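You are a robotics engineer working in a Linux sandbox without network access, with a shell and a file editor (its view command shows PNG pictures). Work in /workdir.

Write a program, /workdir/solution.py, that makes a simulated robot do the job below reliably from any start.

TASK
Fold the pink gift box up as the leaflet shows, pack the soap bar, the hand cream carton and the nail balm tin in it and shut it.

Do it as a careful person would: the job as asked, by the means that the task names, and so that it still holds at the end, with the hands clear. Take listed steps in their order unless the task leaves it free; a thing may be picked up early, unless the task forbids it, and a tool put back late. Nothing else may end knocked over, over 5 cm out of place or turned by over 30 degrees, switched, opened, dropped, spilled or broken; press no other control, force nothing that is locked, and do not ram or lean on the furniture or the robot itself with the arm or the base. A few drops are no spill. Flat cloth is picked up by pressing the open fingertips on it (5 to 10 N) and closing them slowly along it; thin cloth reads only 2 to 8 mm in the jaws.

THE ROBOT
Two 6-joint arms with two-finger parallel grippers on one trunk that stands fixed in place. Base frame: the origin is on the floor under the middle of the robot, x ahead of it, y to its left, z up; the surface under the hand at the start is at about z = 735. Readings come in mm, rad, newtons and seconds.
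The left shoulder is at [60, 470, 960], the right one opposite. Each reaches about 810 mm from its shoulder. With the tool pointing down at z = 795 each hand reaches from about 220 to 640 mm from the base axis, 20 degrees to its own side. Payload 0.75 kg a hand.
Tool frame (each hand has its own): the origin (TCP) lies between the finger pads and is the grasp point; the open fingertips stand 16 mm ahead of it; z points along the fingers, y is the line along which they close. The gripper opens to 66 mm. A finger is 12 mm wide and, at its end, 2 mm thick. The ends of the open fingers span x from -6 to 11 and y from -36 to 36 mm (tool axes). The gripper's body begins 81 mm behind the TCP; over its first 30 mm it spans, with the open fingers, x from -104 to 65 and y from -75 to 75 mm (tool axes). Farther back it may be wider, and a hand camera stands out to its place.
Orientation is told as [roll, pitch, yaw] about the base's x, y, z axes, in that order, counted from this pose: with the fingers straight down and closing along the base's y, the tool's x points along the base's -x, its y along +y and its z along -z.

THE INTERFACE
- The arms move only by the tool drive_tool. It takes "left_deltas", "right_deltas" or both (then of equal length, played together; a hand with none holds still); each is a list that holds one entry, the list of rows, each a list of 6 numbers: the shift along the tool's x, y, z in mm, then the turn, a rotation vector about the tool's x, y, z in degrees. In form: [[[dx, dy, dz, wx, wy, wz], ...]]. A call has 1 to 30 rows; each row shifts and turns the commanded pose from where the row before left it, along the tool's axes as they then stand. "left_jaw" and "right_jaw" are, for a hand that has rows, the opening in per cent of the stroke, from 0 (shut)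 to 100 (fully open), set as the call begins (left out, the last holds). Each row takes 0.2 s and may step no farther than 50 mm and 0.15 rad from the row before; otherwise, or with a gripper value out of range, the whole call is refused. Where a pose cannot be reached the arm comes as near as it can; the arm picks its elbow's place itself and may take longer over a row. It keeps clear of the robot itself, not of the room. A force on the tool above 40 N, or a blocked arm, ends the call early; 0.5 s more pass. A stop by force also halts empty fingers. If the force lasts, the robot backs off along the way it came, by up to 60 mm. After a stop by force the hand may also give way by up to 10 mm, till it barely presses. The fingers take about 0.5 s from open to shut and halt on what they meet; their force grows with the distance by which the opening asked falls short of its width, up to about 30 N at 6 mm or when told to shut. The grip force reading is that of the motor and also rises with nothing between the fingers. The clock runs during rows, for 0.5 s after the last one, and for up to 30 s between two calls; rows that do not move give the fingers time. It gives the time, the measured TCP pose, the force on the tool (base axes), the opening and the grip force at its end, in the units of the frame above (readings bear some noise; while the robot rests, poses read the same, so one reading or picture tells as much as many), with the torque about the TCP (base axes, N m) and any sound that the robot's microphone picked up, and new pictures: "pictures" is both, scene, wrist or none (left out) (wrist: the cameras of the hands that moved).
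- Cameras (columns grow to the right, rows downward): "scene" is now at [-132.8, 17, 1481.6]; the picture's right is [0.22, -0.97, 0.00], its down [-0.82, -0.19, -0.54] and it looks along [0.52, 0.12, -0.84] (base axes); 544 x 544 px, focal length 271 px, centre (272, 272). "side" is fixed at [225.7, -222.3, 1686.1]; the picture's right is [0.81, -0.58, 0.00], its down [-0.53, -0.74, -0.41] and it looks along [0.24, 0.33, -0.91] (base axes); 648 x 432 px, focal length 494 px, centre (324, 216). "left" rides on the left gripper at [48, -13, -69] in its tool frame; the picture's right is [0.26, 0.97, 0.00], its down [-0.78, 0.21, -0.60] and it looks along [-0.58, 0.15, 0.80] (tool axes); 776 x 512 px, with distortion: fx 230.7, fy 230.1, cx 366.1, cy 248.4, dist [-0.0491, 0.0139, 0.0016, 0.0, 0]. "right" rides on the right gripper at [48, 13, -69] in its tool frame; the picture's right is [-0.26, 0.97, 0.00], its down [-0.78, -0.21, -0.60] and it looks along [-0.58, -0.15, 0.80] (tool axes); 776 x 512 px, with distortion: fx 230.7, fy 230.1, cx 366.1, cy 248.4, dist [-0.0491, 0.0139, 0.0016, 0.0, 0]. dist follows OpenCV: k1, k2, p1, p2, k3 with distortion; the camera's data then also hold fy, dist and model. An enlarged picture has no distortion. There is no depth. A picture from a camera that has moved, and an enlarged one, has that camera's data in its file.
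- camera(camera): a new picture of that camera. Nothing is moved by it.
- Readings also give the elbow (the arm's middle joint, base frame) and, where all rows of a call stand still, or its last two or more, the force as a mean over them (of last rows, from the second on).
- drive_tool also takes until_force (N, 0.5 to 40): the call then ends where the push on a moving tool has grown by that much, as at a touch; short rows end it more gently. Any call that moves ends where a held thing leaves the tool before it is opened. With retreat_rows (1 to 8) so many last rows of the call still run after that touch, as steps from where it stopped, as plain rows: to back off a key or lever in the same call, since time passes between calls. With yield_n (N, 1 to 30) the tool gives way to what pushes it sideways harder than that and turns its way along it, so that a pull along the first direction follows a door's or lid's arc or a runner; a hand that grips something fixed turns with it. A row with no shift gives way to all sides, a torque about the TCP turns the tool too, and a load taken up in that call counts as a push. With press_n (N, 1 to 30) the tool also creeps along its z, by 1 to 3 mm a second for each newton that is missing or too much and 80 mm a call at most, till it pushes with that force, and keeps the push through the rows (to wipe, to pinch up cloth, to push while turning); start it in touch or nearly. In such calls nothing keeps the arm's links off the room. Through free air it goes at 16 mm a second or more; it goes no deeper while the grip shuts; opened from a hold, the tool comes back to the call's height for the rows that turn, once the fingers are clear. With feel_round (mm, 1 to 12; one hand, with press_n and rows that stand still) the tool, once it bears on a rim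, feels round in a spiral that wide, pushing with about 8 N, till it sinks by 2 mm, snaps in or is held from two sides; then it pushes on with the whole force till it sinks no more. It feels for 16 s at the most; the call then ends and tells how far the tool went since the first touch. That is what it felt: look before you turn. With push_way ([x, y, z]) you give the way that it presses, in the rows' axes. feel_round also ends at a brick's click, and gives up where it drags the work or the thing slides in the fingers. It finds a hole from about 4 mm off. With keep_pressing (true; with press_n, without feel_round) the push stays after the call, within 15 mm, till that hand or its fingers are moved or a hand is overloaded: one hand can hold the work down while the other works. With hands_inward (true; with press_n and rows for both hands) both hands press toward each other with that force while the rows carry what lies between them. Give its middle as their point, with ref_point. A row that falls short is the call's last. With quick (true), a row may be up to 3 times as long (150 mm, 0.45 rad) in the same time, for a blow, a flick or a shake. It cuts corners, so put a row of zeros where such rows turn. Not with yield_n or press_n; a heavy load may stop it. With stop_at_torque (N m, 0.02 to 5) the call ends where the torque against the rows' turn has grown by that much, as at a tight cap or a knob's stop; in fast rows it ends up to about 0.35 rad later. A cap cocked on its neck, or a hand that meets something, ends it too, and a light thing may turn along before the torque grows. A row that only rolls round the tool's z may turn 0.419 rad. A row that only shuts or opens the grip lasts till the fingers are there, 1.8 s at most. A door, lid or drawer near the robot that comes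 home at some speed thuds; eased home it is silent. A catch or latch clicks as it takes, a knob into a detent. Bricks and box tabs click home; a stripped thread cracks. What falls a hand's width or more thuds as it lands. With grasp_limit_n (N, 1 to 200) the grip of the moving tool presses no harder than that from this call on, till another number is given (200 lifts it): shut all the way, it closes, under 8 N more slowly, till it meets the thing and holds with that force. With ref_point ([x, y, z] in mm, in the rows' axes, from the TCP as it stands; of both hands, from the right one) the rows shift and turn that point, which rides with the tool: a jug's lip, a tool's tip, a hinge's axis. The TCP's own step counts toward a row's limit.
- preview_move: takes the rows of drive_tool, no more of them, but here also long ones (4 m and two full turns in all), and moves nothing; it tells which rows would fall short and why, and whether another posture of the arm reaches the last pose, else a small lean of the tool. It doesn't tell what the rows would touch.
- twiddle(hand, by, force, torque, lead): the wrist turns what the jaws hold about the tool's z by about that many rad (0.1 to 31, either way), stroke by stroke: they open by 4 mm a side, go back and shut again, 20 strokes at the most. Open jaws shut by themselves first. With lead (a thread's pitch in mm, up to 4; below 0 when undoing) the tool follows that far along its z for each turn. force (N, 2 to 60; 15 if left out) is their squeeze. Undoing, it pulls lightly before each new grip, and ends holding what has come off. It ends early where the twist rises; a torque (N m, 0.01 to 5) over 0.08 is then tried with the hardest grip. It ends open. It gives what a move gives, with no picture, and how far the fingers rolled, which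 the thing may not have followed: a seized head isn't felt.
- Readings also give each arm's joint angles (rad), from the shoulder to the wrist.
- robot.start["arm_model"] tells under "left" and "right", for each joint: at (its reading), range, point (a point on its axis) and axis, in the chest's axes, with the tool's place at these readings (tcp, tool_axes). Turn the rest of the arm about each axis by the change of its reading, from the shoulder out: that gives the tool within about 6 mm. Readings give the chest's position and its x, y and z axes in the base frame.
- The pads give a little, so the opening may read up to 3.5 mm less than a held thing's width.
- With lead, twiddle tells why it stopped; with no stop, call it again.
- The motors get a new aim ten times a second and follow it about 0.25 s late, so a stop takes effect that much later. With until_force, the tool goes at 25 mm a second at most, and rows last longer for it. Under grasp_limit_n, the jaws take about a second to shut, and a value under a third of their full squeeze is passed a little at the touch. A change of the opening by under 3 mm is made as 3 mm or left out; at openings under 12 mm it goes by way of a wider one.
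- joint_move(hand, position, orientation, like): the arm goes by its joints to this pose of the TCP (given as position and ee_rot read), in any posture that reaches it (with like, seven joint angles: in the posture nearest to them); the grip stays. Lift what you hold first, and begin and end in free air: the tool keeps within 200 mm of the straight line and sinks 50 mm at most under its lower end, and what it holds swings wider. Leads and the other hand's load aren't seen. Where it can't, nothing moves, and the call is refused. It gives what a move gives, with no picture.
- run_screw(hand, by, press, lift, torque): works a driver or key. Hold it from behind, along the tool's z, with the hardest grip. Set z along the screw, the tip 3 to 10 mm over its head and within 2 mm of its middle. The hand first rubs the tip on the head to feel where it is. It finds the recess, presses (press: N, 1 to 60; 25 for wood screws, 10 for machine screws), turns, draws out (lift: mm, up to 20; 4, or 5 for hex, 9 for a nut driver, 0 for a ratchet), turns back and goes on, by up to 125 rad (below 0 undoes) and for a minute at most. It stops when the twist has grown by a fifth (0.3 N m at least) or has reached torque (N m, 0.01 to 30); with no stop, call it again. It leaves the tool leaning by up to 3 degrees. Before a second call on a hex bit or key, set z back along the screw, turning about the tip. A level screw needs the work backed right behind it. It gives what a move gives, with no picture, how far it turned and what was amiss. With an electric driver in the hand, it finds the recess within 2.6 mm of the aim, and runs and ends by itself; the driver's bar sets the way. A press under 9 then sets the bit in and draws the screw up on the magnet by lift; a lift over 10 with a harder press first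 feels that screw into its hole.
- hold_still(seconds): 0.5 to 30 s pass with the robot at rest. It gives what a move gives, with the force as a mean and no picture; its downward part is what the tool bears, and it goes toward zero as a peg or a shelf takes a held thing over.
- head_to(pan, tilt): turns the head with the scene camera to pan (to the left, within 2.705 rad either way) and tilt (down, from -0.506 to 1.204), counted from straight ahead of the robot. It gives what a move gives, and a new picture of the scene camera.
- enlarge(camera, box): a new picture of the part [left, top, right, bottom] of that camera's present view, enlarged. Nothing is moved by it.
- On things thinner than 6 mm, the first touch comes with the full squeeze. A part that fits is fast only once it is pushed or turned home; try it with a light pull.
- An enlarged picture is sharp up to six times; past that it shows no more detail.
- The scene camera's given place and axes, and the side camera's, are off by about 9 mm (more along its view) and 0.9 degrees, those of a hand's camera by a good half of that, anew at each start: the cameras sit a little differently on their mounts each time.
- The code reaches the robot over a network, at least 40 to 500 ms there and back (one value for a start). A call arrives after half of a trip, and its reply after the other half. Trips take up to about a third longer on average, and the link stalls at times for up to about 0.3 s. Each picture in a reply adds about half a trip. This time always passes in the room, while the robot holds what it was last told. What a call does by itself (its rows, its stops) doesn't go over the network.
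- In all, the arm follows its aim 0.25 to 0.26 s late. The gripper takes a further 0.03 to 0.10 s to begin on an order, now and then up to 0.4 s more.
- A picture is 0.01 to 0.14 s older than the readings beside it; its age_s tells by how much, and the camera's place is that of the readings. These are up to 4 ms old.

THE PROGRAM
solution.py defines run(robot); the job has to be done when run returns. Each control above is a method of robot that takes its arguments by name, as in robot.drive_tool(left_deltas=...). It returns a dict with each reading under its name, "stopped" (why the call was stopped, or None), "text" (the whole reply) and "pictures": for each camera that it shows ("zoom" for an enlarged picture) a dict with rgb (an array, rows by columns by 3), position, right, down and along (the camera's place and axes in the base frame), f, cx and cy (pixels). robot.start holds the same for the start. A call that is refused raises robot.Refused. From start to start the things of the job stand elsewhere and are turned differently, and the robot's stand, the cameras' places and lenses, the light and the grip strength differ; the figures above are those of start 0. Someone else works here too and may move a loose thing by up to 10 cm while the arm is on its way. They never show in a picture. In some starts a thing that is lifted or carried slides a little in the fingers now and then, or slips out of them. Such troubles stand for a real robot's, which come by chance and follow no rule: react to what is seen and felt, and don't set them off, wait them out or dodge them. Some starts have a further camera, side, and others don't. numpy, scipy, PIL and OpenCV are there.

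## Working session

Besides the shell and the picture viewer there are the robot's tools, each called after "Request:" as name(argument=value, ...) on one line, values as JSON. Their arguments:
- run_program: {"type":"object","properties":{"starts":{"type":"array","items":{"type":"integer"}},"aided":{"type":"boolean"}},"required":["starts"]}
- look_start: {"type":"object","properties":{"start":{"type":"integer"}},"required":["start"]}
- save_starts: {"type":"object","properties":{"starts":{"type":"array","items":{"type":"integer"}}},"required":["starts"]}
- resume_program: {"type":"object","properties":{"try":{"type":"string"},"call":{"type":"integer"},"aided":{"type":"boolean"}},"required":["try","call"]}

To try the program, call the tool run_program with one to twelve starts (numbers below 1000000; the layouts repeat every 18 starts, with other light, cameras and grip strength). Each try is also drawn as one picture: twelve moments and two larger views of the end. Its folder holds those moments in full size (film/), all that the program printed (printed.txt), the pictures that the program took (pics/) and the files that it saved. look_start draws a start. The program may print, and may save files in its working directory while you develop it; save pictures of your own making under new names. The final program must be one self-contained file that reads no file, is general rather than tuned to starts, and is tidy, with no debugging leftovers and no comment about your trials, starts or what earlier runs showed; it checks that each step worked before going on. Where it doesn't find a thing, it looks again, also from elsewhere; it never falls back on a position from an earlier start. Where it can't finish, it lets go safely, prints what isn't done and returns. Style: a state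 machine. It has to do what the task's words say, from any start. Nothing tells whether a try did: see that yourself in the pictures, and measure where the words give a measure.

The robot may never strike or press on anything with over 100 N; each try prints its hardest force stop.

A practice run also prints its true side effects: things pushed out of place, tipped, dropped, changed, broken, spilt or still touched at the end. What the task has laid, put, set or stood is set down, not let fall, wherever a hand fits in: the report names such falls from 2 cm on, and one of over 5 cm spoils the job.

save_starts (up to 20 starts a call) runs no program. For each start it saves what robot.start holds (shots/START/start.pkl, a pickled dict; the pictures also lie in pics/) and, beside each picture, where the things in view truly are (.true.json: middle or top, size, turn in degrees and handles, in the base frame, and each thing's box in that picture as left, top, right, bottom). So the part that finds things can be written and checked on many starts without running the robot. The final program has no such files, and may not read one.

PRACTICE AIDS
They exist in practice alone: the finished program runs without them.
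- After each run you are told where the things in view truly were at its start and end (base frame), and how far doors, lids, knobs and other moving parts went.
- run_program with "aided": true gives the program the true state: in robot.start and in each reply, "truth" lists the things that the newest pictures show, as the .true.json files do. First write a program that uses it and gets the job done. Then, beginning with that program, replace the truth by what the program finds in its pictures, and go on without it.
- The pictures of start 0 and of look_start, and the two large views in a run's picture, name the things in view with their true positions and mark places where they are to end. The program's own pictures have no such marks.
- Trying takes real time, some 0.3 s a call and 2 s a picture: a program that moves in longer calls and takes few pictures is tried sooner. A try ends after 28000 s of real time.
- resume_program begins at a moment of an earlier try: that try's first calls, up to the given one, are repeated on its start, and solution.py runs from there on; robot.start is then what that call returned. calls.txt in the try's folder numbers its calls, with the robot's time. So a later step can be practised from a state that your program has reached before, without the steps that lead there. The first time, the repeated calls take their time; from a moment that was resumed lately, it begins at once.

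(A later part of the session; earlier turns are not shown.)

```bash
cd /workdir; cat src/m_job.py
```

```text
# ---------------------------------------------------------------- doing one step

FEW_STATIONS, ALL_STATIONS = ([box_pose(*station) for station in product(
    range(267, 451, 12 * step), range(-84, 421, 16 * step), range(-172, 21, 8 * step))] for step in (2, 1))
EASY, DRAG_COST, HOPELESS = 7.0, 3.0, 40.0


class Worker(Finder):
    """Does a move where the box lies, or first drags the box to a place that suits the move better."""

    def __init__(self, robot):
        super().__init__(robot)
        self.home, self.tries, self.alarmed = None, Counter(), False

    def attempt(self, *moves):
        """Does the easiest of the moves, or a drag in its stead, and looks at the outcome."""
        cost, plans, move = min(((*self.team(move, self.carton.pose, HOPELESS), move) for move in moves),
                                key=lambda choice: choice[0])
        self.say(move.what, "costs", round(cost, 1))
        cost += HOPELESS * self.is_trapped()
        if cost > EASY and any(self.carton.angles[wall] > 60 for wall in SIDES):
            plans = self.find_station(move, FEW_STATIONS, min(cost - DRAG_COST, HOPELESS)) or plans \
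                or self.find_station(move, ALL_STATIONS, HOPELESS)
        if not plans:
            raise Trouble(f"no hand can {move.what}")
        self.report(plans)
        self.tries[plans[0].move.what] += 1
        self.guesses = [outcome.at(self.carton.pose @ outcome.pose) for outcome in plans[0].move.outcomes] + [self.carton]
        plans[0].move.perform(self, *plans)
        self.carton, self.alarmed = self.guesses[0], False
        self.step_back(plans[0].arm)

    def step_back(self, first):
        self.park(first, self.other(first))
        self.look()
        if self.is_open():
            self.find_things()

    def is_open(self):
        return self.carton.angles["back"] + self.carton.angles["lid"] < 95

    def let_go(self):
        """Lets go of whatever the hands hold and backs them off; gives the higher hand."""
        arms = sorted(self.arms.values(), key=lambda arm: -arm.true_pose()(TIP)[2])
        for arm in arms:
            pose, arm.laden = arm.true_pose(), False
            if pose(TIP)[2] < TABLE + 180:
                self.move(arm, jaw=max(arm.gap + 8, 16), push=NO_PUSH, rest=3, grasp_limit_n=FULL_GRIP)
                self.move(arm, drawn_back(pose, 35).shifted(25 * UP), speed=8)
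        return arms[0]

    def is_trapped(self, panels=PANELS):
        """Whether the tray lies on the blank."""
        return bool(self.tray.pose) and self.tray.solid().distance(self.carton.points(panels)) < 2

    def pulling_free(self, stations):
        """The places that pull on the part of the blank under the tray; a hand's hold is too weak to twist it free."""
        points = self.carton.points()
        caught = points[[self.tray.solid().distances(points).argmin()]]
        grips = [side_of(wall) * HALF_X * X_AXIS for wall in SIDES if self.carton.angles[wall] > 60]
        return [place for place in stations if (cdist(place(grips), caught) > cdist(self.carton.pose(grips), caught) + 25).all()]

    def crowding(self, points, margin):
        """For each fixture and for the table's edge, how many of the points come within the margin."""
        return np.array([(fixture.distances(points) < margin).sum() for fixture in self.fixtures.values()]
                        + [(on_grid(self.brink, points[points[:, 2] < TABLE + 8]) < margin).sum()])

    def find_station(self, move, stations, limit):
        """The plan for dragging the box to a near place where the move costs less than the limit."""
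        points, best, patience = self.box.points()[::3], [], 150
        tray = self.carton.pose.inv() @ self.tray.pose if self.is_trapped() else None
        stations = self.pulling_free(stations) if tray else stations
        twists = np.reshape([self.home.twist_to(place) for place in stations], (-1, 6))
        tolls = (twists[:, :3] ** 2).sum(1) / 130 ** 2 + 0.7 * twists[:, 5] ** 2
        for i in np.argsort(tolls):
            toll, place = tolls[i], stations[i]
            if toll >= limit or not patience:
                break
            if self.free(place(points[::8])) < 8 or self.crowding(place(points), 8).any():
                continue
            patience -= bool(best)
            cost = toll + self.team(move, place, limit - toll)[0]
            lane = cost < limit and self.find_lane(points, place)
            if lane:
                extra, plans = self.team(drag(self.box, lane, tray), self.carton.pose, min(HOPELESS, (limit - cost) / 0.2))
                if plans:
                    limit, best = cost + 0.2 * extra - 0.7, plans
                    self.say("station", xyy(place), round(toll, 1), round(cost - toll, 1), round(extra, 1), len(stations))
        return best

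    def find_lane(self, points, goal):
        """Places in the box frame that lead to the goal, along which the box runs into nothing."""
        here = self.carton.pose
        twist, shares = here.twist_to(goal), np.linspace(0, 1, 11)
        for hub, haste in product((60, 220, -100), (1, 2.5, 0.4)):
            hub = hub * Y_AXIS
            lane = [tool_pose(here(hub) + (goal(hub) - here(hub)) * share, rot(twist[3:] * share ** haste) @ here.R, hub)
                    for share in shares]
            if (np.diff([self.crowding(place(points), 4) for place in lane], axis=0) <= 0).all():
                return [here.inv() @ place for place in lane]
        return None

    def approach(self, plan, load=()):
        """Takes a hand to the start of a plan. The plan follows the box if that has shifted a little meanwhile."""
        self.travel(plan.arm, plan.path[0], None if len(load) else plan.way.gaps[0], load)
        tracker = plan.move.in_sight and self.tracker(self.carton)
        if tracker and len(tracker.features(self.carton)[0]) > 70:
            found = tracker.refine(tracker.slide(self.carton), [])
            shift = np.linalg.norm((found.pose @ plan.way.poses[1]).p - plan.poses[1].p)
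            self.hovered(tracker, found, shift)
            if shift < 8 and tracker.agreement(found) > 0.45:
                self.carton = max((self.carton, found), key=tracker.score)
            elif not self.alarmed:
                self.alarmed = True
                raise Trouble("the box is no longer where it was")
        plan.place = self.carton.pose
        return plan.poses


# ---------------------------------------------------------------- the job

EARS = [f"{side} {end} ear" for side in SIDES for end in ("front", "back")]
WINGS = [f"{side} wing" for side in SIDES]


class Job(Worker):
    """The states of the job. Each does one step and returns the next state; it moves on once its result is seen."""

    def short(self, names, angle):
        return [name for name in names if self.carton.angles[name] < angle]

    def survey(self):
        for arm in self.arms.values():
            arm.mount = find_mount(self.robot.start["pictures"][arm.side], arm.sign)[0]
            arm.errors = np.zeros_like(arm.errors)
        self.park(*self.arms.values())
        self.head_error = Pose()
        self.turn_head(0.05, 0.92)
        view = self.zoom(vec(560, 120, TABLE), 640)
        self.carton = Carton(find_blank(view)[0])
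        self.fixtures["easel"] = Solid(find_easel(view)[0](EASEL))
        if not self.calibrate():
            raise Trouble("the cameras don't agree on the blank")
        self.home = self.carton.pose
        view = self.zoom(vec(560, 120, TABLE), 640)
        self.fixtures["easel"] = Solid(find_easel(view)[0](EASEL))
        self.brink, self.head.grey = find_brink(view), find_grey(view)
        self.find_things()
        return self.fold_side_walls

    def fold_side_walls(self):
        walls = self.short(SIDES, 78)
        if not walls:
            return self.fold_ears
        free = [wall for wall in walls if not self.is_trapped([wall, wall + " front ear", wall + " back ear"])]
        self.attempt(*[Fold(self.box, wall, 150, 27.5) for wall in free or walls])
        return self.fold_side_walls

    def fold_ears(self):
        ears = self.short(EARS, 78)
        if not ears:
            return self.fold_front_wall
        self.attempt(*[Lead.swivel(self.box, ear, 148) for ear in ears])
        return self.fold_ears

    def fold_front_wall(self):
        angles = self.carton.angles
        if angles["front"] == 90 and (self.clicks or self.tries["roll the front wall in"] > 2):
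            return self.fold_back_wall
        leaning = self.short(SIDES, 81)
        if leaning and self.tries["square a side wall"] < 3:
            self.attempt(*[Lead.square(self.box, wall) for wall in leaning])
        elif angles["front"] < 22:
            self.attempt(Lead.tip_forward(self.box, 68))
        elif angles["rim"] + angles["inner"] < 25:
            self.attempt(Curl(self.box))
        else:
            self.attempt(Roll(self.box))
        return self.fold_front_wall

    def fold_back_wall(self):
        if self.carton.angles["floor"] > 25:
            return self.fold_wings_and_flap
        self.attempt(Lead.rock("fold the back wall", self.box, 88, 42))
        return self.fold_back_wall

    def fold_wings_and_flap(self):
        moves = [Fold(self.box, wing, 162, 34) for wing in self.short(WINGS, 88)] \
            or [Fold(self.box, flap, 112, 22) for flap in self.short(["flap"], 56)]
        if not moves:
            return self.set_upright
        if not self.carton.angles["floor"]:
            return self.fold_back_wall
        self.attempt(*moves)
        return self.fold_wings_and_flap

    def set_upright(self):
        if not self.carton.angles["floor"]:
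            return self.pack_gifts
        self.attempt(Lead.rock("set the box upright", self.box, 0))
        return self.set_upright

    def is_packed(self, gift):
        """Whether a gift lies in the box, clear of where the lid's wings and flap go, as far as that could be mended."""
        if not gift.seat:
            return False
        corners = gift.seat(gift.corners)[:, :2]
        return np.abs(corners - np.clip(corners, *FLOOR_SPACE)).max() < 5.5 or self.tries["shift the " + gift.name] > 1

    def picks(self, gift, packed):
        """For each hand that can pick a gift up well, its plan."""
        shunned = self.carton.pose(inside_points(self.box, packed))
        picks = sorted((self.team(Pick(gift, side, shunned), gift.pose) for side in SIDES), key=lambda pick: pick[0])
        self.say("picks", [(float(round(cost, 1)), plans and (plans[0].arm.side, plans[0].way.pitch)) for cost, plans in picks])
        return [plans[0] for cost, plans in picks if cost < picks[0][0] + 3]

    def make_room(self, gift, packed):
        """Sets aside a neighbour that leaves the fingers no room beside a gift."""
        loose = [other for other in self.gifts if other not in packed]
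        gaps = {other: other.solid().distance(gift.solid().edge_points(3)) for other in loose if other is not gift}
        for neighbour in sorted(gaps, key=gaps.get):
            for pick in self.picks(neighbour, packed) if self.tray.pose and gaps[neighbour] < 25 else ():
                move = SetAside(self.carton, self.tray, pick, [other for other in loose if other is not neighbour])
                for plan in self.team(move, Pose())[1]:
                    move.perform(self, plan)
                    return self.step_back(plan.arm)
        raise Trouble(f"no hand reaches the {gift.name}")

    def pack_gifts(self):
        for gift in self.gifts:
            if not gift.seen:
                self.seek(gift)
        gift = next((gift for gift in self.gifts if not self.is_packed(gift)), None)
        if not gift:
            return self.shut_lid
        self.tries["shift the " + gift.name] += bool(gift.seat)
        packed = [other for other in self.gifts if other.seat and other is not gift]
        moves = [Place(self.box, gift, pick, packed) for pick in self.picks(gift, packed)]
        if moves:
            self.attempt(*moves)
        else:
            self.make_room(gift, packed)
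        return self.pack_gifts

    def shut_lid(self):
        self.attempt(Shut(self.box))
        if self.is_open():
            return self.pack_gifts
        return self.shut_lid if self.carton.angles["back"] + self.carton.angles["lid"] < 170 else None


# For each state: what it does, and how often it may be entered.
STEPS = {"survey": ("finding the things", 4), "fold_side_walls": ("the side walls", 24), "fold_ears": ("the ears", 20),
         "fold_front_wall": ("the front wall", 20), "fold_back_wall": ("the back wall", 14),
         "fold_wings_and_flap": ("the lid's wings and flap", 30), "set_upright": ("setting the box upright", 10),
         "pack_gifts": ("packing the gifts", 26), "shut_lid": ("shutting the lid", 7)}
MOST_TROUBLES = 7


def run(robot):
    job = Job(robot)
    state, trouble, visits, troubles = job.survey, None, Counter(), Counter()
    while state and visits[state] < STEPS[state.__name__][1] and troubles[state] < MOST_TROUBLES:
        visits[state] += 1
        try:
            if trouble and state != job.survey:
                job.step_back(job.let_go())
            state, trouble = state(), None
        except (Trouble, robot.Refused) as error:
            trouble = error
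            troubles[state] += 1
    if state:
        with suppress(Trouble, robot.Refused):
            first = job.let_go()
            job.park(first, job.other(first))
        left = [what for what, _ in STEPS.values()][list(STEPS).index(state.__name__):]
        print(f"Not done: {', '.join(left)} ({trouble or 'a step kept failing'}).")
    else:
        print("The box is folded, packed and shut.")
```

```bash
cd /workdir; sed -n '/^class Tuck/,$p' src/h_moves.py; tail -230 runs/083_start114/calls.txt | cut -c1-110 | awk 'NR%1==0' | head -100
```

```text
class Tuck(Move):
    """Pushes the flap of a lid that is held ajar in over the front wall, and gives way in steps as the lid comes down."""

    def __init__(self, box):
        ways = []
        for lean, flip, x in product((18, 26, 34, 42), FLIPS, (-20, 0, 20)):
            grip = (*fork(lean, flip, 1), x)
            if grip[2] < 0:
                ways.append(Way(self.poses(box, *grip), FORK_GAP, ((grip[2] + 9) / 10) ** 2 + (x / 20) ** 2, grip=grip))
        stage = Stage.of(box.bent({"flap": 110}), ("flap", "front", "rim", "inner", "left front ear", "right front ear"))
        super().__init__("tuck the flap in", ways, [stage] * len(ways[0].poses))
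        self.in_sight = False

    @staticmethod
    def poses(box, R, edge, overhang, x):
        """The flap's edge clings to the fingers' flank, so they follow its arc, but stay well above the rim."""
        last = 262 - box.angles["back"] - box.angles["lid"]
        track = np.array([flap_edge(box.bent({"flap": flap})) for flap in np.linspace(min(90, box.angles["flap"]), last, 5)])
        lowest = 63 + 9.7 * R[1, 2]
        track -= np.minimum(track[:, 2:] - lowest, 10) * vec(0, tand(overhang), 1)
        track = [track[0] + (0, -16, 40), track[0] + (0, -12, 4), *track, (0, -44, lowest), (0, -50, lowest), (0, -95, lowest + 20)]
        return [tool_pose(x * X_AXIS + point, R, edge) for point in track]

    def perform(self, job, plan, lid_arm, lid_poses):
        job.approach(plan)
        arm, poses = plan.arm, [plan.place @ pose for pose in self.poses(job.box, *plan.way.grip)]
        for stretch, speed in ((poses[:2], 8), (poses[2:5], 4), (poses[5:7], 3)):
            job.move(arm, *stretch, speed=speed)
            job.settle(arm, stretch[-1], 1.5, 3)
        job.probe(arm, "in")
        for lid_pose, pose in zip(lid_poses, poses[7:]):
            job.move(lid_arm, lid_pose, speed=2)
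            job.settle(lid_arm, lid_pose, 2, 1)
            job.move(arm, pose, speed=5)
        job.probe(arm, "off")


def flap_edge(box):
    return box.frame("flap")(vec(0, 269.3, -CARD / 2))


class Shut(Move):
    """Pushes the back wall up and the lid over, while the other hand holds the box and then tucks the flap in."""

    AJAR = 55

    def __init__(self, box):
        back, lid, flap = (box.angles[name] for name in ("back", "lid", "flap"))
        keys = [(back + (90 - back) * share, lid, flap) for share in (0, 0, 0, 1 / 3, 2 / 3, 1)] \
            + [(91, lid + (self.AJAR - lid) * share, flap) for share in (1 / 4, 2 / 4, 3 / 4, 1)] \
            + [(90, 63, 115), (90, 72, 110), (90, 80, 96), (90, 92, 90)]
        states = self.lidded(box, *keys)
        ways = []
        for first, last, flip in product((-15, 0, 15), (10, 20, 30, 40), FLIPS):
            poses = [self.push(state, first, last, flip) for state in states]
            poses[1] = poses[1].shifted((14 + max(0, 45 * tand(fork(first, flip, -1)[2]))) * Y_AXIS)
            poses[0] = poses[1].shifted(50 * UP)
            ways += [Way([pose.shifted(x * X_AXIS) for pose in poses], FORK_GAP,
                         ((last - 25) / 25) ** 2 + ((first - 15) / 30) ** 2 + (x / 20) ** 2) for x in (-20, 0, 20)]
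        stages = [Stage.of(state, ("lid", "flap", "left wing", "right wing")) for state in states]
        below_wing = [way for way in Pin.ways_to((-HALF_X, HALF_X), (-42,), on_wall=True) if abs(way.touch.R[0, 2]) > 0.7]
        pins = [(Pin(below_wing, stages[5:8], 12), slice(10))] if back + lid < 112 else []
        super().__init__("shut the lid", ways, stages, [(Tuck(states[9]), slice(9, 13))] + pins)
        self.outcomes = self.possible(box)

    @staticmethod
    def lidded(box, *keys):
        return [box.bent(dict(zip(("back", "lid", "flap"), key))) for key in keys]

    def possible(self, box):
        """How the lid may stand once it is let go."""
        return self.lidded(box, (90, 90, 90), (52, 5), (52, 30), (81, 48), (86, 72, 95))

    @staticmethod
    def push(box, first, last, flip):
        """The fingers' flank meets the lid's edge while the lid leans back; later their tips meet its face."""
        tilt = box.angles["back"] + box.angles["lid"] - 90
        R, edge, overhang = fork(np.interp(tilt, (-50, 10), (first, last)), flip, -1)
        if tilt >= overhang:
            return press_on(box, "lid", (flip * FORK_GAP / 2, 161.5), R, 1, FORK_GAP)
        depth = np.interp(tilt, (-50, -10), (25, 62.5))
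        return tool_pose(box.frame("lid")(vec(0, 224, -CARD / 2)) + depth * pointing(90, overhang), R, edge)

    def is_tucked(self, job, *keys):
        """Looks at the lid while it is held: whether the flap's edge is behind the front wall."""
        job.guesses = self.lidded(job.carton, *keys, (86, 72, 95))
        job.look()
        job.guesses = self.possible(job.carton)
        _, y, z = flap_edge(job.box)
        return y > -64 and z < 47

    def perform(self, job, plan, tuck, pin=None):
        if pin:
            pin.move.perform(job, pin)
        arm, poses = plan.arm, job.approach(plan)
        job.move(arm, poses[1], speed=12, free=True)
        job.move(arm, *poses[2:6], speed=9)
        job.move(arm, *poses[6:8], speed=5)
        job.move(arm, *poses[8:10], speed=3)
        job.settle(arm, poses[9], 2, 3)
        if pin:
            pin.move.release(job, pin)
        if not self.is_tucked(job, (90, self.AJAR)):
            plan.place = job.carton.pose
            tuck.move.perform(job, tuck, arm, plan.poses[10:13])
            job.park(tuck.arm)
            if not self.is_tucked(job, (90, 80, 96), (90, 80)):
                raise Trouble("the lid's flap won't go in behind the front wall")
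        plan.place = job.carton.pose
        shut = plan.poses[-1]
        job.move(arm, shut, speed=2)
        job.press(arm, 8)
        job.wait(DWELL + 2)
        job.move(arm, shut.shifted(20 * UP), speed=3, push=NO_PUSH)
        job.move(arm, shut.shifted(60 * UP))
958 1903.8 s drive_tool
959 1904.9 s drive_tool
960 1906.1 s drive_tool
961 1907.3 s drive_tool
962 1908.2 s drive_tool
963 1909.4 s drive_tool
964 1909.4 s enlarge
965 1918.9 s drive_tool
966 1925.5 s drive_tool
967 1927.4 s drive_tool
968 1929.4 s drive_tool
969 1930.6 s drive_tool
970 1931.7 s drive_tool
971 1932.9 s drive_tool
972 1935.6 s drive_tool
973 1936.8 s drive_tool
974 1937.9 s drive_tool
975 1939.1 s drive_tool
976 1941.5 s drive_tool
977 1942.6 s drive_tool
978 1943.8 s drive_tool
979 1944.9 s drive_tool
980 1946.5 s drive_tool
981 1947.6 s drive_tool
982 1948.8 s drive_tool
983 1950.4 s drive_tool
984 1951.5 s drive_tool
985 1952.7 s drive_tool
986 1954.2 s drive_tool
987 1955.4 s drive_tool
988 1958.2 s drive_tool
989 1964.6 s drive_tool
990 1964.6 s enlarge
991 1970.4 s drive_tool
992 1971.7 s drive_tool
993 1982.3 s hold_still
994 1984.5 s drive_tool
995 1985.8 s drive_tool
996 1990.4 s drive_tool
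997 1990.5 s enlarge
998 2004.3 s drive_tool
999 2004.4 s enlarge
1000 2006.2 s drive_tool
1001 2007.3 s drive_tool
1002 2008.5 s drive_tool
1003 2009.7 s drive_tool
1004 2010.6 s drive_tool
1005 2012.0 s drive_tool
1006 2016.6 s drive_tool
1007 2016.6 s enlarge
1008 2019.0 s drive_tool
1009 2022.0 s drive_tool
1010 2023.1 s drive_tool
1011 2024.3 s drive_tool
1012 2025.3 s drive_tool
1013 2026.4 s drive_tool
1014 2026.5 s enlarge
1015 2035.9 s drive_tool
1016 2039.0 s drive_tool
1017 2041.0 s drive_tool
1018 2042.1 s drive_tool
1019 2043.3 s drive_tool
1020 2045.8 s drive_tool
1021 2046.9 s drive_tool
1022 2048.1 s drive_tool
1023 2049.2 s drive_tool
1024 2050.8 s drive_tool
1025 2051.9 s drive_tool
1026 2053.1 s drive_tool
1027 2054.4 s drive_tool
1028 2055.4 s drive_tool
1029 2056.9 s drive_tool
1030 2058.1 s drive_tool
1031 2059.3 s drive_tool
1032 2060.8 s drive_tool
1033 2063.6 s drive_tool
1034 2070.0 s drive_tool
1035 2070.0 s enlarge
1036 2075.4 s drive_tool
1037 2076.8 s drive_tool
1038 2087.3 s hold_still
1039 2089.5 s drive_tool
1040 2090.8 s drive_tool
1041 2095.4 s drive_tool
1042 2095.5 s enlarge
1043 2108.8 s drive_tool
1044 2108.8 s enlarge
1045 2110.6 s drive_tool
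1046 2111.8 s drive_tool
1047 2112.9 s drive_tool
1048 2113.8 s drive_tool
1049 2115.2 s drive_tool
1050 2119.8 s drive_tool
1051 2119.9 s enlarge
1052 2122.2 s drive_tool
1053 2125.2 s drive_tool
1054 2126.4 s drive_tool
1055 2127.5 s drive_tool
1056 2128.5 s drive_tool
1057 2129.6 s drive_tool
```

View /workdir/runs/083_start114/film.png

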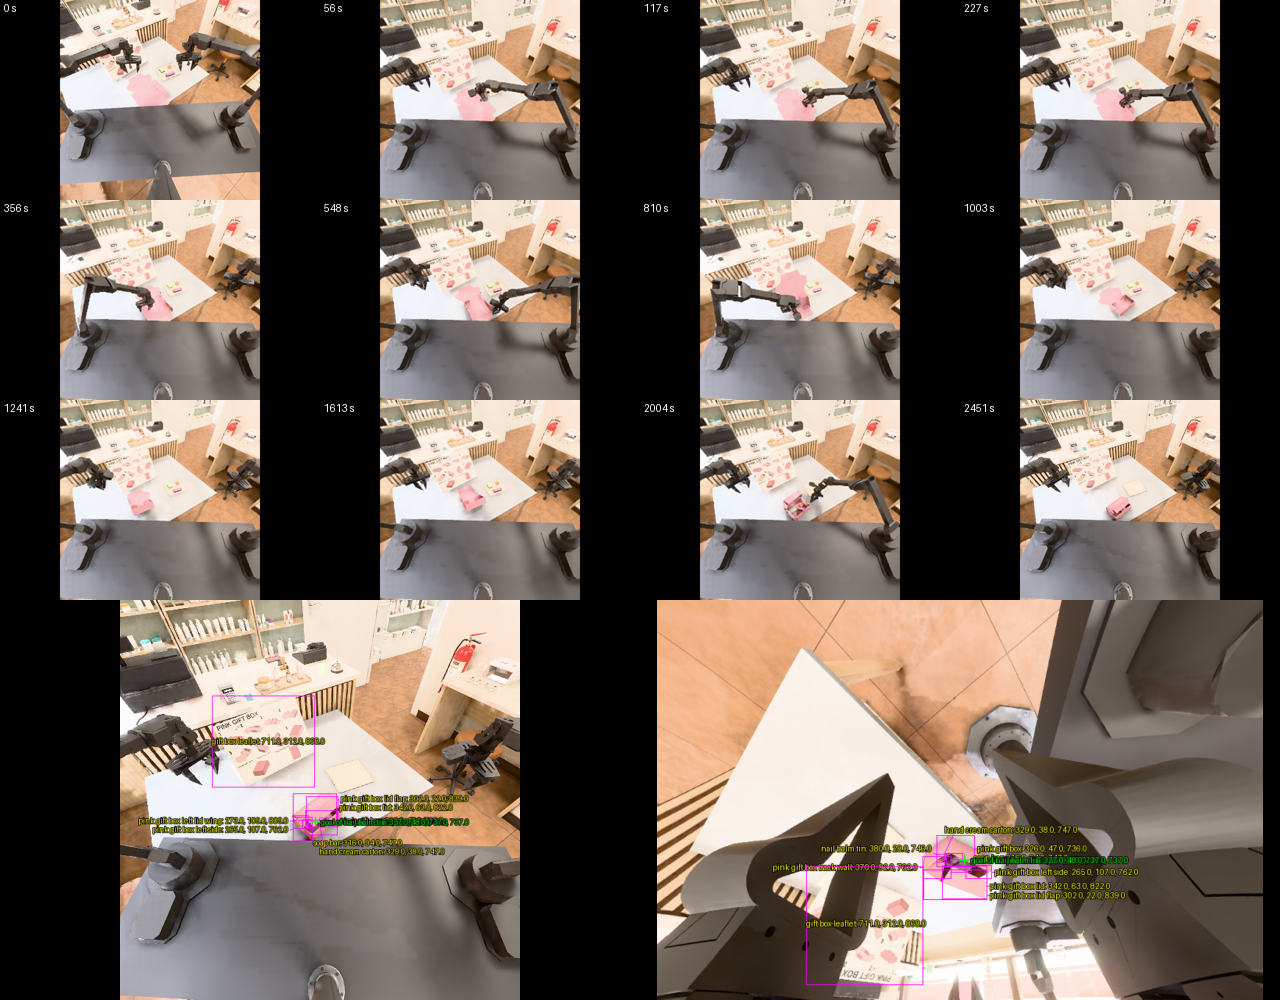

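```bash
cd /workdir; ls runs/083_start114/pics | grep png | sed 's/_.*//' | sort -n | tail -60 | tr '\n' ' '; cat tmp/sheet2.py; python3 tmp/sheet2.py 083_start114 985 1130 tmp/s114a.png 400
```

```text
921 922 924 928 929 930 932 941 942 951 952 953 954 955 957 967 968 969 970 972 981 982 989 990 991 992 993 995 1002 1003 1004 1005 1006 1008 1018 1028 1054 1061 1064 1072 1079 1100 1107 1109 1117 1124 1145 1152 1154 1160 1178 1185 1187 1193 1213 1221 1223 1229 1248 1255 import sys,glob,cv2,numpy as np,re
run,lo,hi,out=sys.argv[1],int(sys.argv[2]),int(sys.argv[3]),sys.argv[4]
fs=sorted((int(re.match(r'\d+',f.split('/')[-1])[0]),f) for f in glob.glob(f'runs/{run}/pics/*.png'))
fs=[(n,f) for n,f in fs if lo<=n<=hi]
ims=[]
S=int(sys.argv[5]) if len(sys.argv)>5 else 320
for n,f in fs:
    im=cv2.resize(cv2.imread(f),(S,S),interpolation=cv2.INTER_AREA); cv2.putText(im,str(n),(4,16),0,0.55,(0,0,255),2); ims.append(im)
c=1280//S
while len(ims)%c: ims.append(np.zeros_like(ims[0]))
cv2.imwrite(out,np.vstack([np.hstack(ims[i:i+c]) for i in range(0,len(ims),c)]))
print([n for n,f in fs])
[989, 990, 991, 992, 993, 995, 1002, 1003, 1004, 1005, 1006, 1008, 1018, 1028, 1054, 1061, 1064, 1072, 1079, 1100, 1107, 1109, 1117, 1124]
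```

View /workdir/tmp/s114a.png

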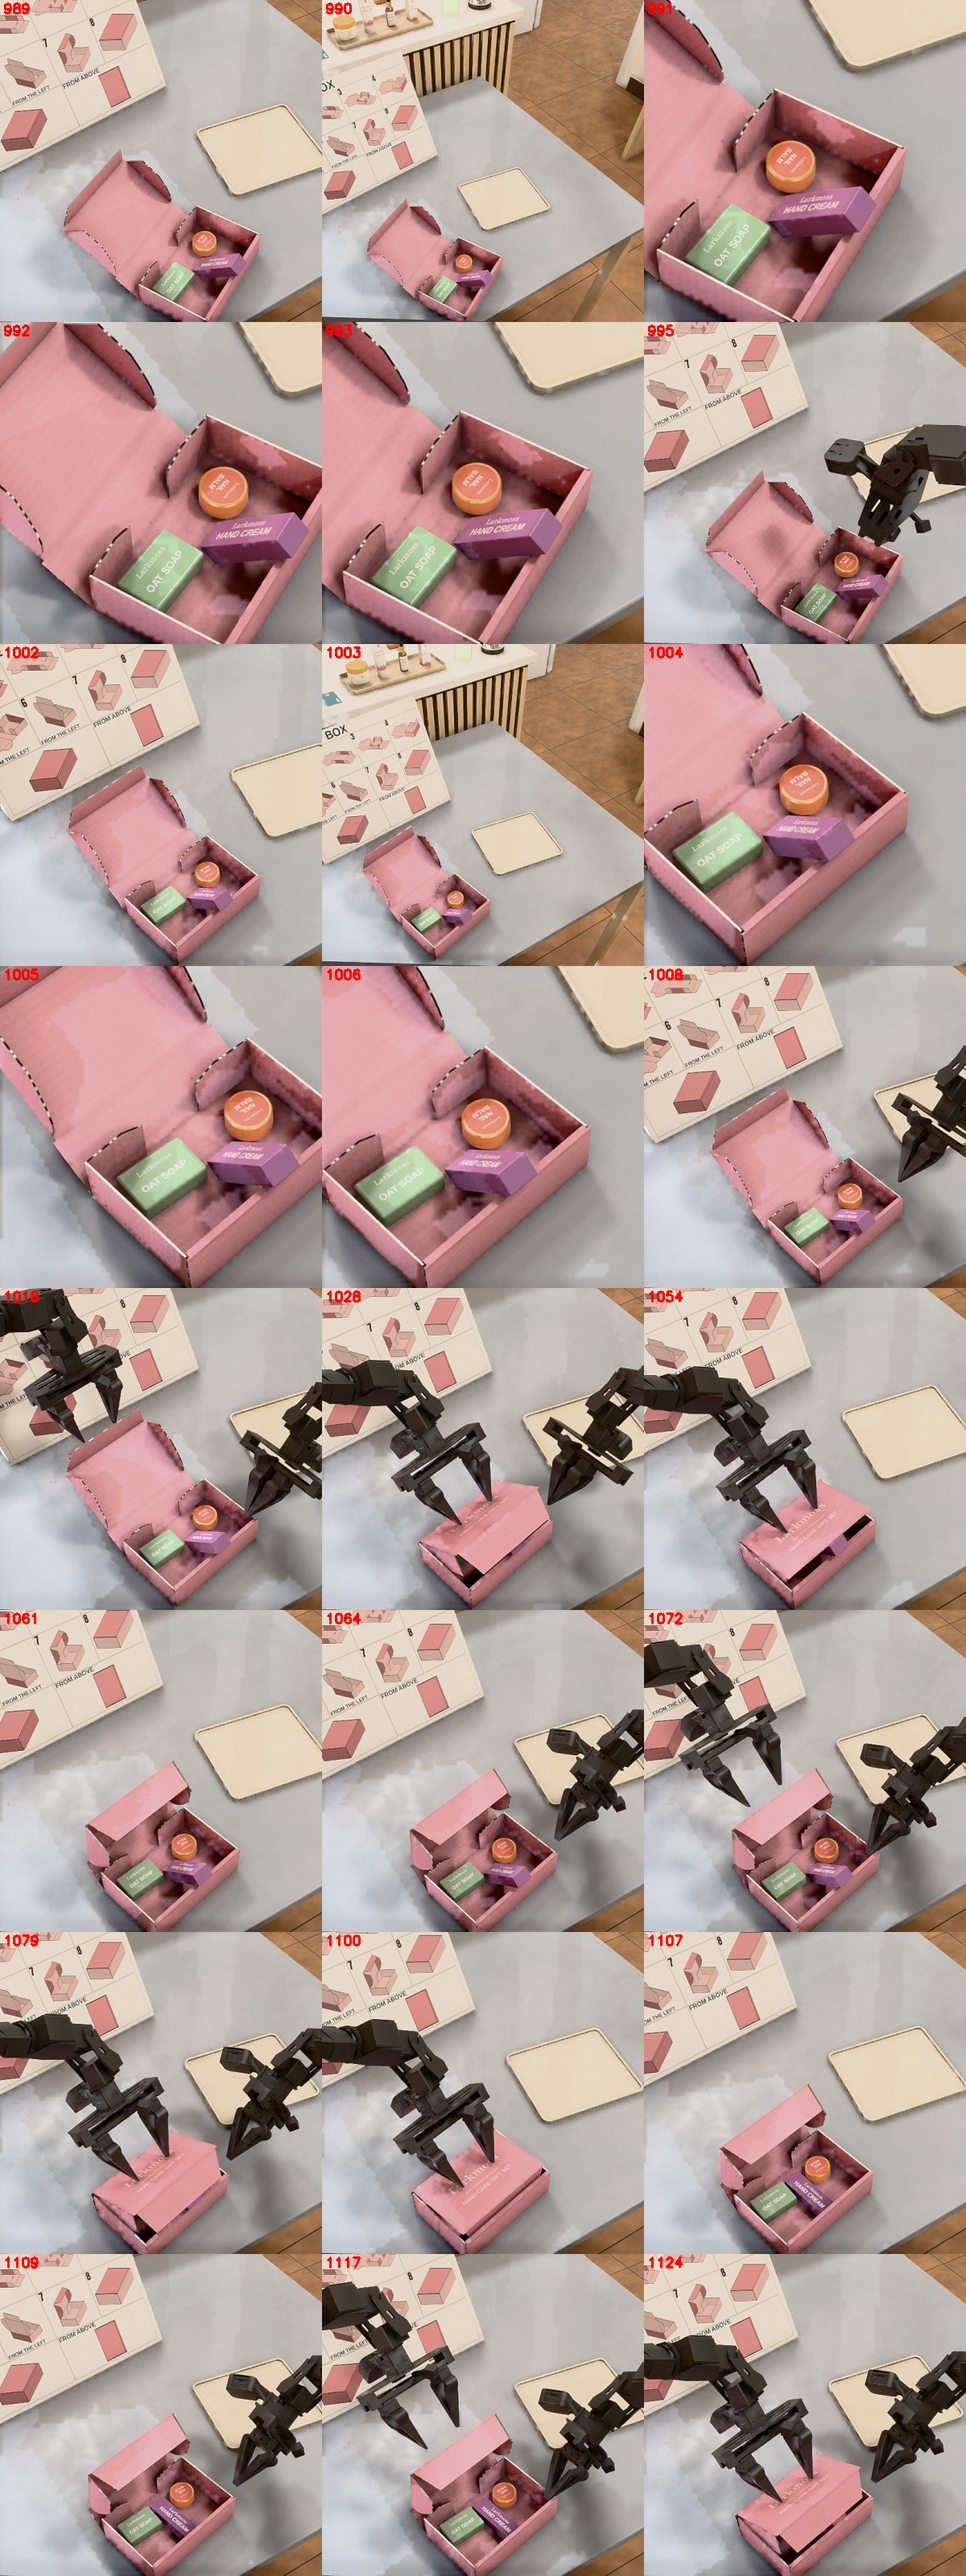

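```bash
cd /workdir; ls runs/083_start114/pics | grep png | sed 's/_.*//' | sort -n | tail -100 | head -45| tr '\n' ' '; python3 tmp/sheet2.py 083_start114 870 935 tmp/s114a.png 320; python3 tmp/sheet2.py 083_start114 1140 1260 tmp/s114b.png 320
```

```text
614 616 623 624 628 656 657 659 667 668 670 720 721 723 753 754 756 808 809 811 839 840 842 864 865 867 875 876 879 886 887 889 900 901 910 911 912 913 915 920 921 922 924 928 929 [875, 876, 879, 886, 887, 889, 900, 901, 910, 911, 912, 913, 915, 920, 921, 922, 924, 928, 929, 930, 932]
[1145, 1152, 1154, 1160, 1178, 1185, 1187, 1193, 1213, 1221, 1223, 1229, 1248, 1255]
```

View /workdir/tmp/s114a.png

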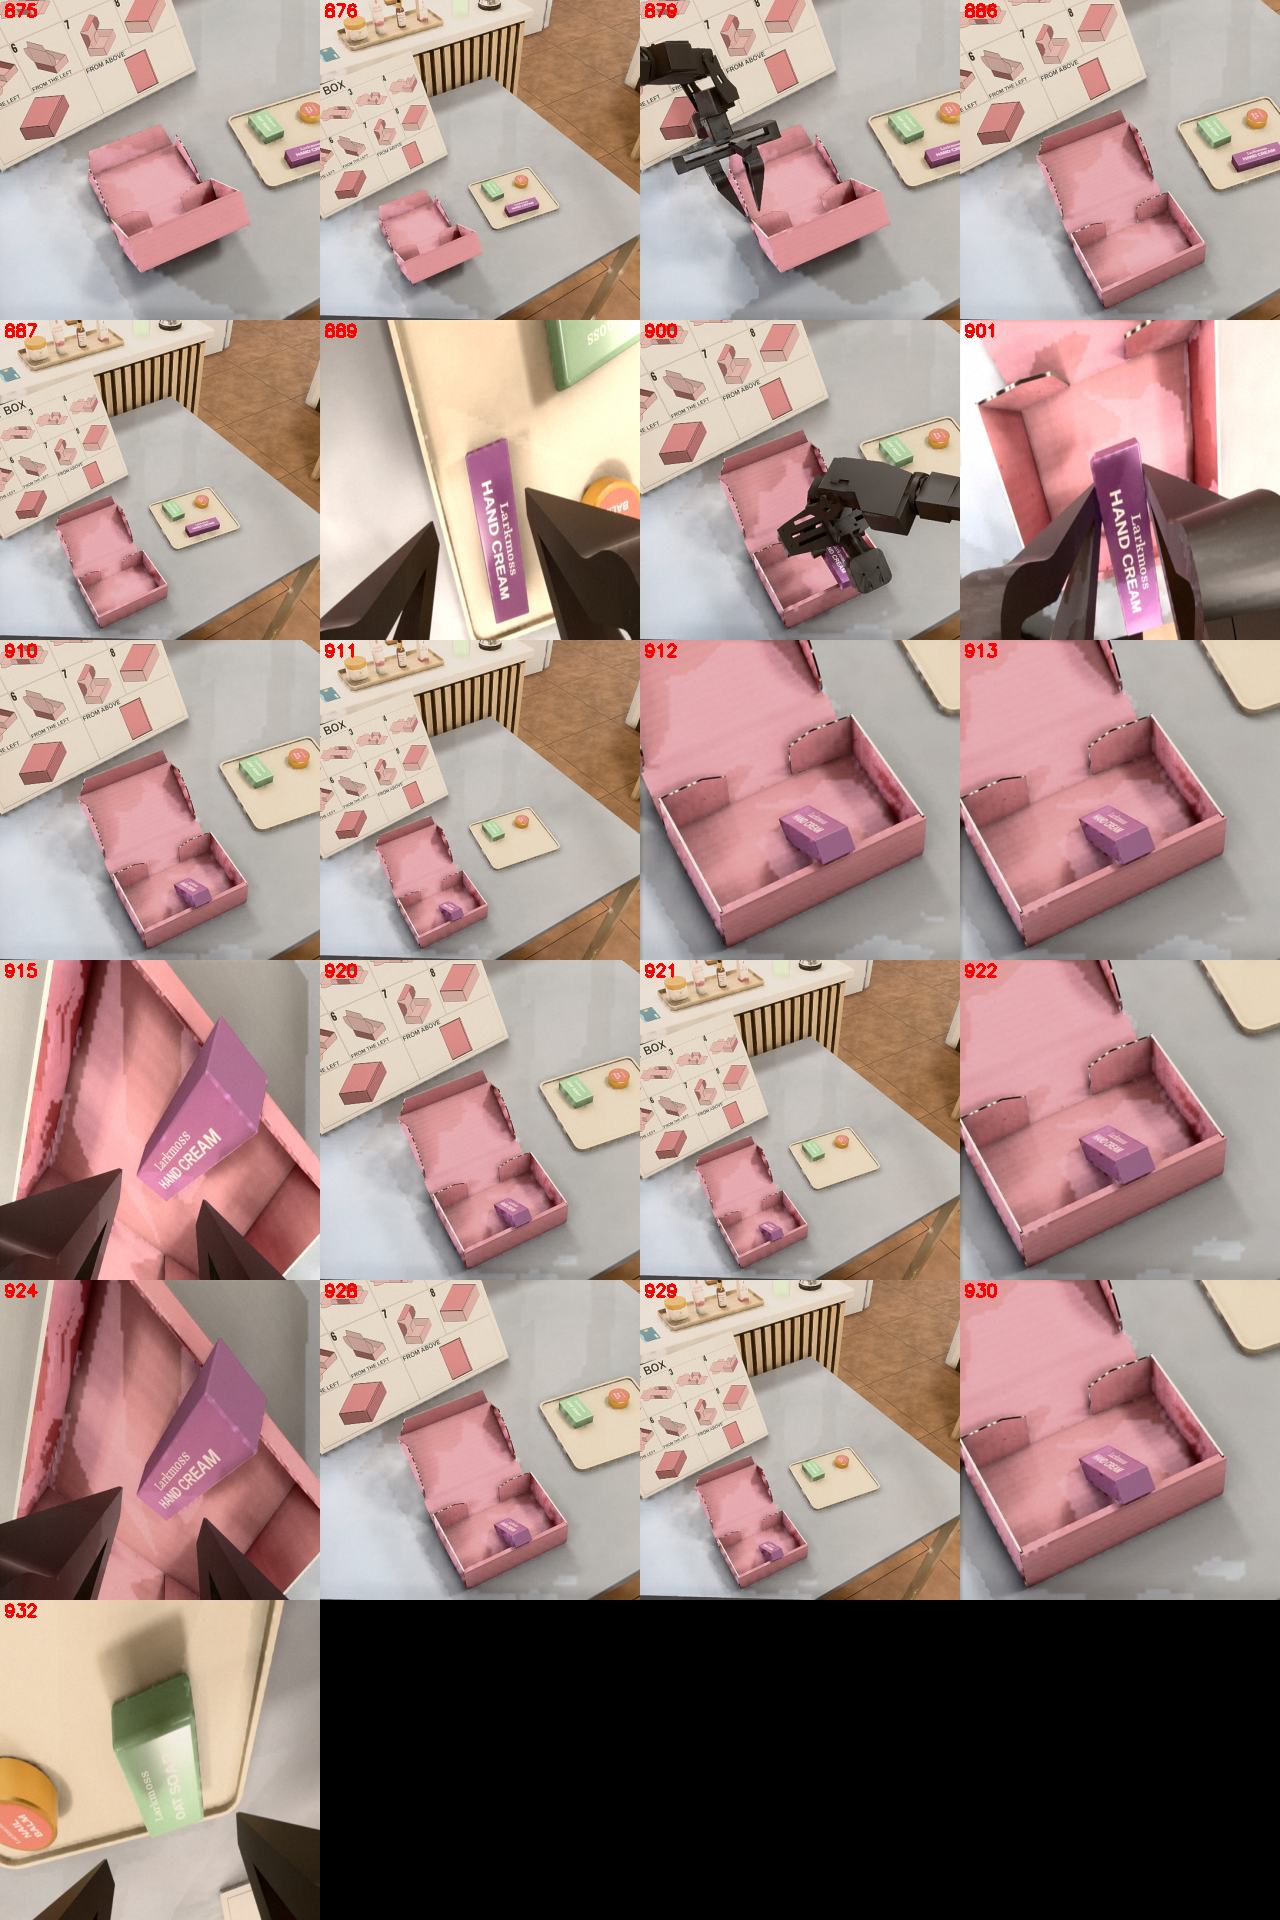

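```bash
cd /workdir; cat src/l_find.py
```

```text
class Finder(Watcher):
    """Keeps track of the tray and the gifts."""

    def __init__(self, robot):
        super().__init__(robot)
        self.tray, self.gifts, self.brink = Tray(), make_gifts(), None

    def is_in_box(self, pose):
        return (np.abs(self.carton.pose.inv()(pose.p)[:2]) < (HALF_X, HALF_Y)).all()

    def grounded(self, thing, pose):
        """The pose with its foot on what lies under it."""
        tray = self.tray.pose if thing is not self.tray else None
        on_tray = tray and (np.abs(tray.inv()(pose.p)) < self.tray.size / 2)[:2].all()
        foot = TRAY_FLOOR if on_tray else CARD * self.is_in_box(pose)
        return box_pose(*pose.p[:2], bearing_of(pose.R[:, 0])).shifted(foot * UP)

    def measure(self, thing, view, guess):
        """Fits a thing near a guess and tells whether it is there. One that may have fallen may lie on its side."""
        def fit(stance, yaw):
            thing.stand(stance)
            start = self.grounded(thing, guess @ Pose(R=turn(UP, yaw)))
            pose, share = thing.fit(view, start, carton=self.carton)
            return share - 0.1 * (stance != before), stance, pose
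        before = thing.stance
        fits = [fit(0, 0)]
        if fits[0][0] < 0.7 and (thing.fallen or before):
            fits += [fit(1, yaw) for yaw in range(0, 180, 30 if thing.round else 180)]
        share, stance, pose = max(fits, key=lambda found: found[0])
        self.measured(thing, view, guess, fits)
        thing.seen = share > 0.25
        thing.stand(stance if thing.seen else before)
        if thing.seen:
            self.record(thing, guess if thing.seat and share < 0.6 else pose)  # the walls may hide too much of it to tell
        return thing.seen

    def record(self, thing, pose):
        """A thing in the box goes where the box goes; any other is in the way."""
        thing.pose, thing.seat = pose, self.carton.pose.inv() @ pose if self.is_in_box(pose) else None
        self.fixtures[thing.name] = thing.solid()
        if thing.seat:
            del self.fixtures[thing.name]

    def expected(self, thing):
        return self.carton.pose @ thing.seat if thing.seat else thing.pose

    def search(self, thing, view):
        """Where on the table a view shows a thing, or None."""
        clear = self.fixtures["easel"].distances(np.dstack([GRID, np.full(GRID.shape[:2], TABLE + 10)])) > 10
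        pose, score = thing.search(view, clear & (self.brink > 16) & (GRID[..., 0] < 800))
        self.say("search", thing.name, xyy(pose), "%.2f" % score)
        return pose if score > 0.2 else None

    def find_things(self):
        """Looks over the table, and takes a close look at what has moved or lies in the box."""
        box, tray = self.carton.pose.p, self.tray.pose.p if self.tray.pose else vec(560, -300, TABLE)
        wide = self.zoom((box + tray) / 2, np.linalg.norm(box - tray) / 2 + 260)
        for thing in [self.tray] + self.gifts:
            known, found = self.expected(thing), self.search(thing, wide)
            if thing.seen and found and not thing.seat and thing.distance(known, found) < 14:
                continue
            thing.seen = any(self.measure(thing, self.zoom(guess.p, thing.size[0]), guess)
                             for guess in ((known, found) if thing.seat else (found, known)) if guess)

    def seek(self, gift):
        """Looks for a gift with the hand cameras: where it was, in the box, and along the platform that hides the near table."""
        known = self.expected(gift)
        for point in [pose.p for pose in (known or self.tray.pose, self.carton.pose) if pose] \
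                + [vec(330, y, TABLE) for y in (-250, 0, 250)]:
            for arm in sorted(self.arms.values(), key=lambda arm: -arm.sign * point[1]):
                if self.visit(arm, point + 150 * UP, 0, 0, 0):
                    guesses = [known and np.linalg.norm(known.p - point) < 100 and known, self.search(gift, self.glance(arm))]
                    found = any(self.measure(gift, self.peer(arm, guess.p, 75), guess) for guess in guesses if guess)
                    self.park(arm)
                    if found:
                        return
                    break
        raise Trouble(f"the {gift.name} is nowhere to be seen")

    def grip_offset(self, arm, gift, held):
        """How far from its middle a gift is gripped, along its length; `held` is its planned pose in the tool frame."""
        tool = arm.true_pose()
        view = self.peer(arm, tool(TIP), gift.size[0] / 2 + 20)
        pose, share = gift.fit(view, tool @ held, HELD)
        self.measured(gift, view, tool @ held, [(share, 0, pose)])
        return np.clip(pose.inv()(tool(TIP))[0], -14, 14) if share > 0.25 else 0.0
```

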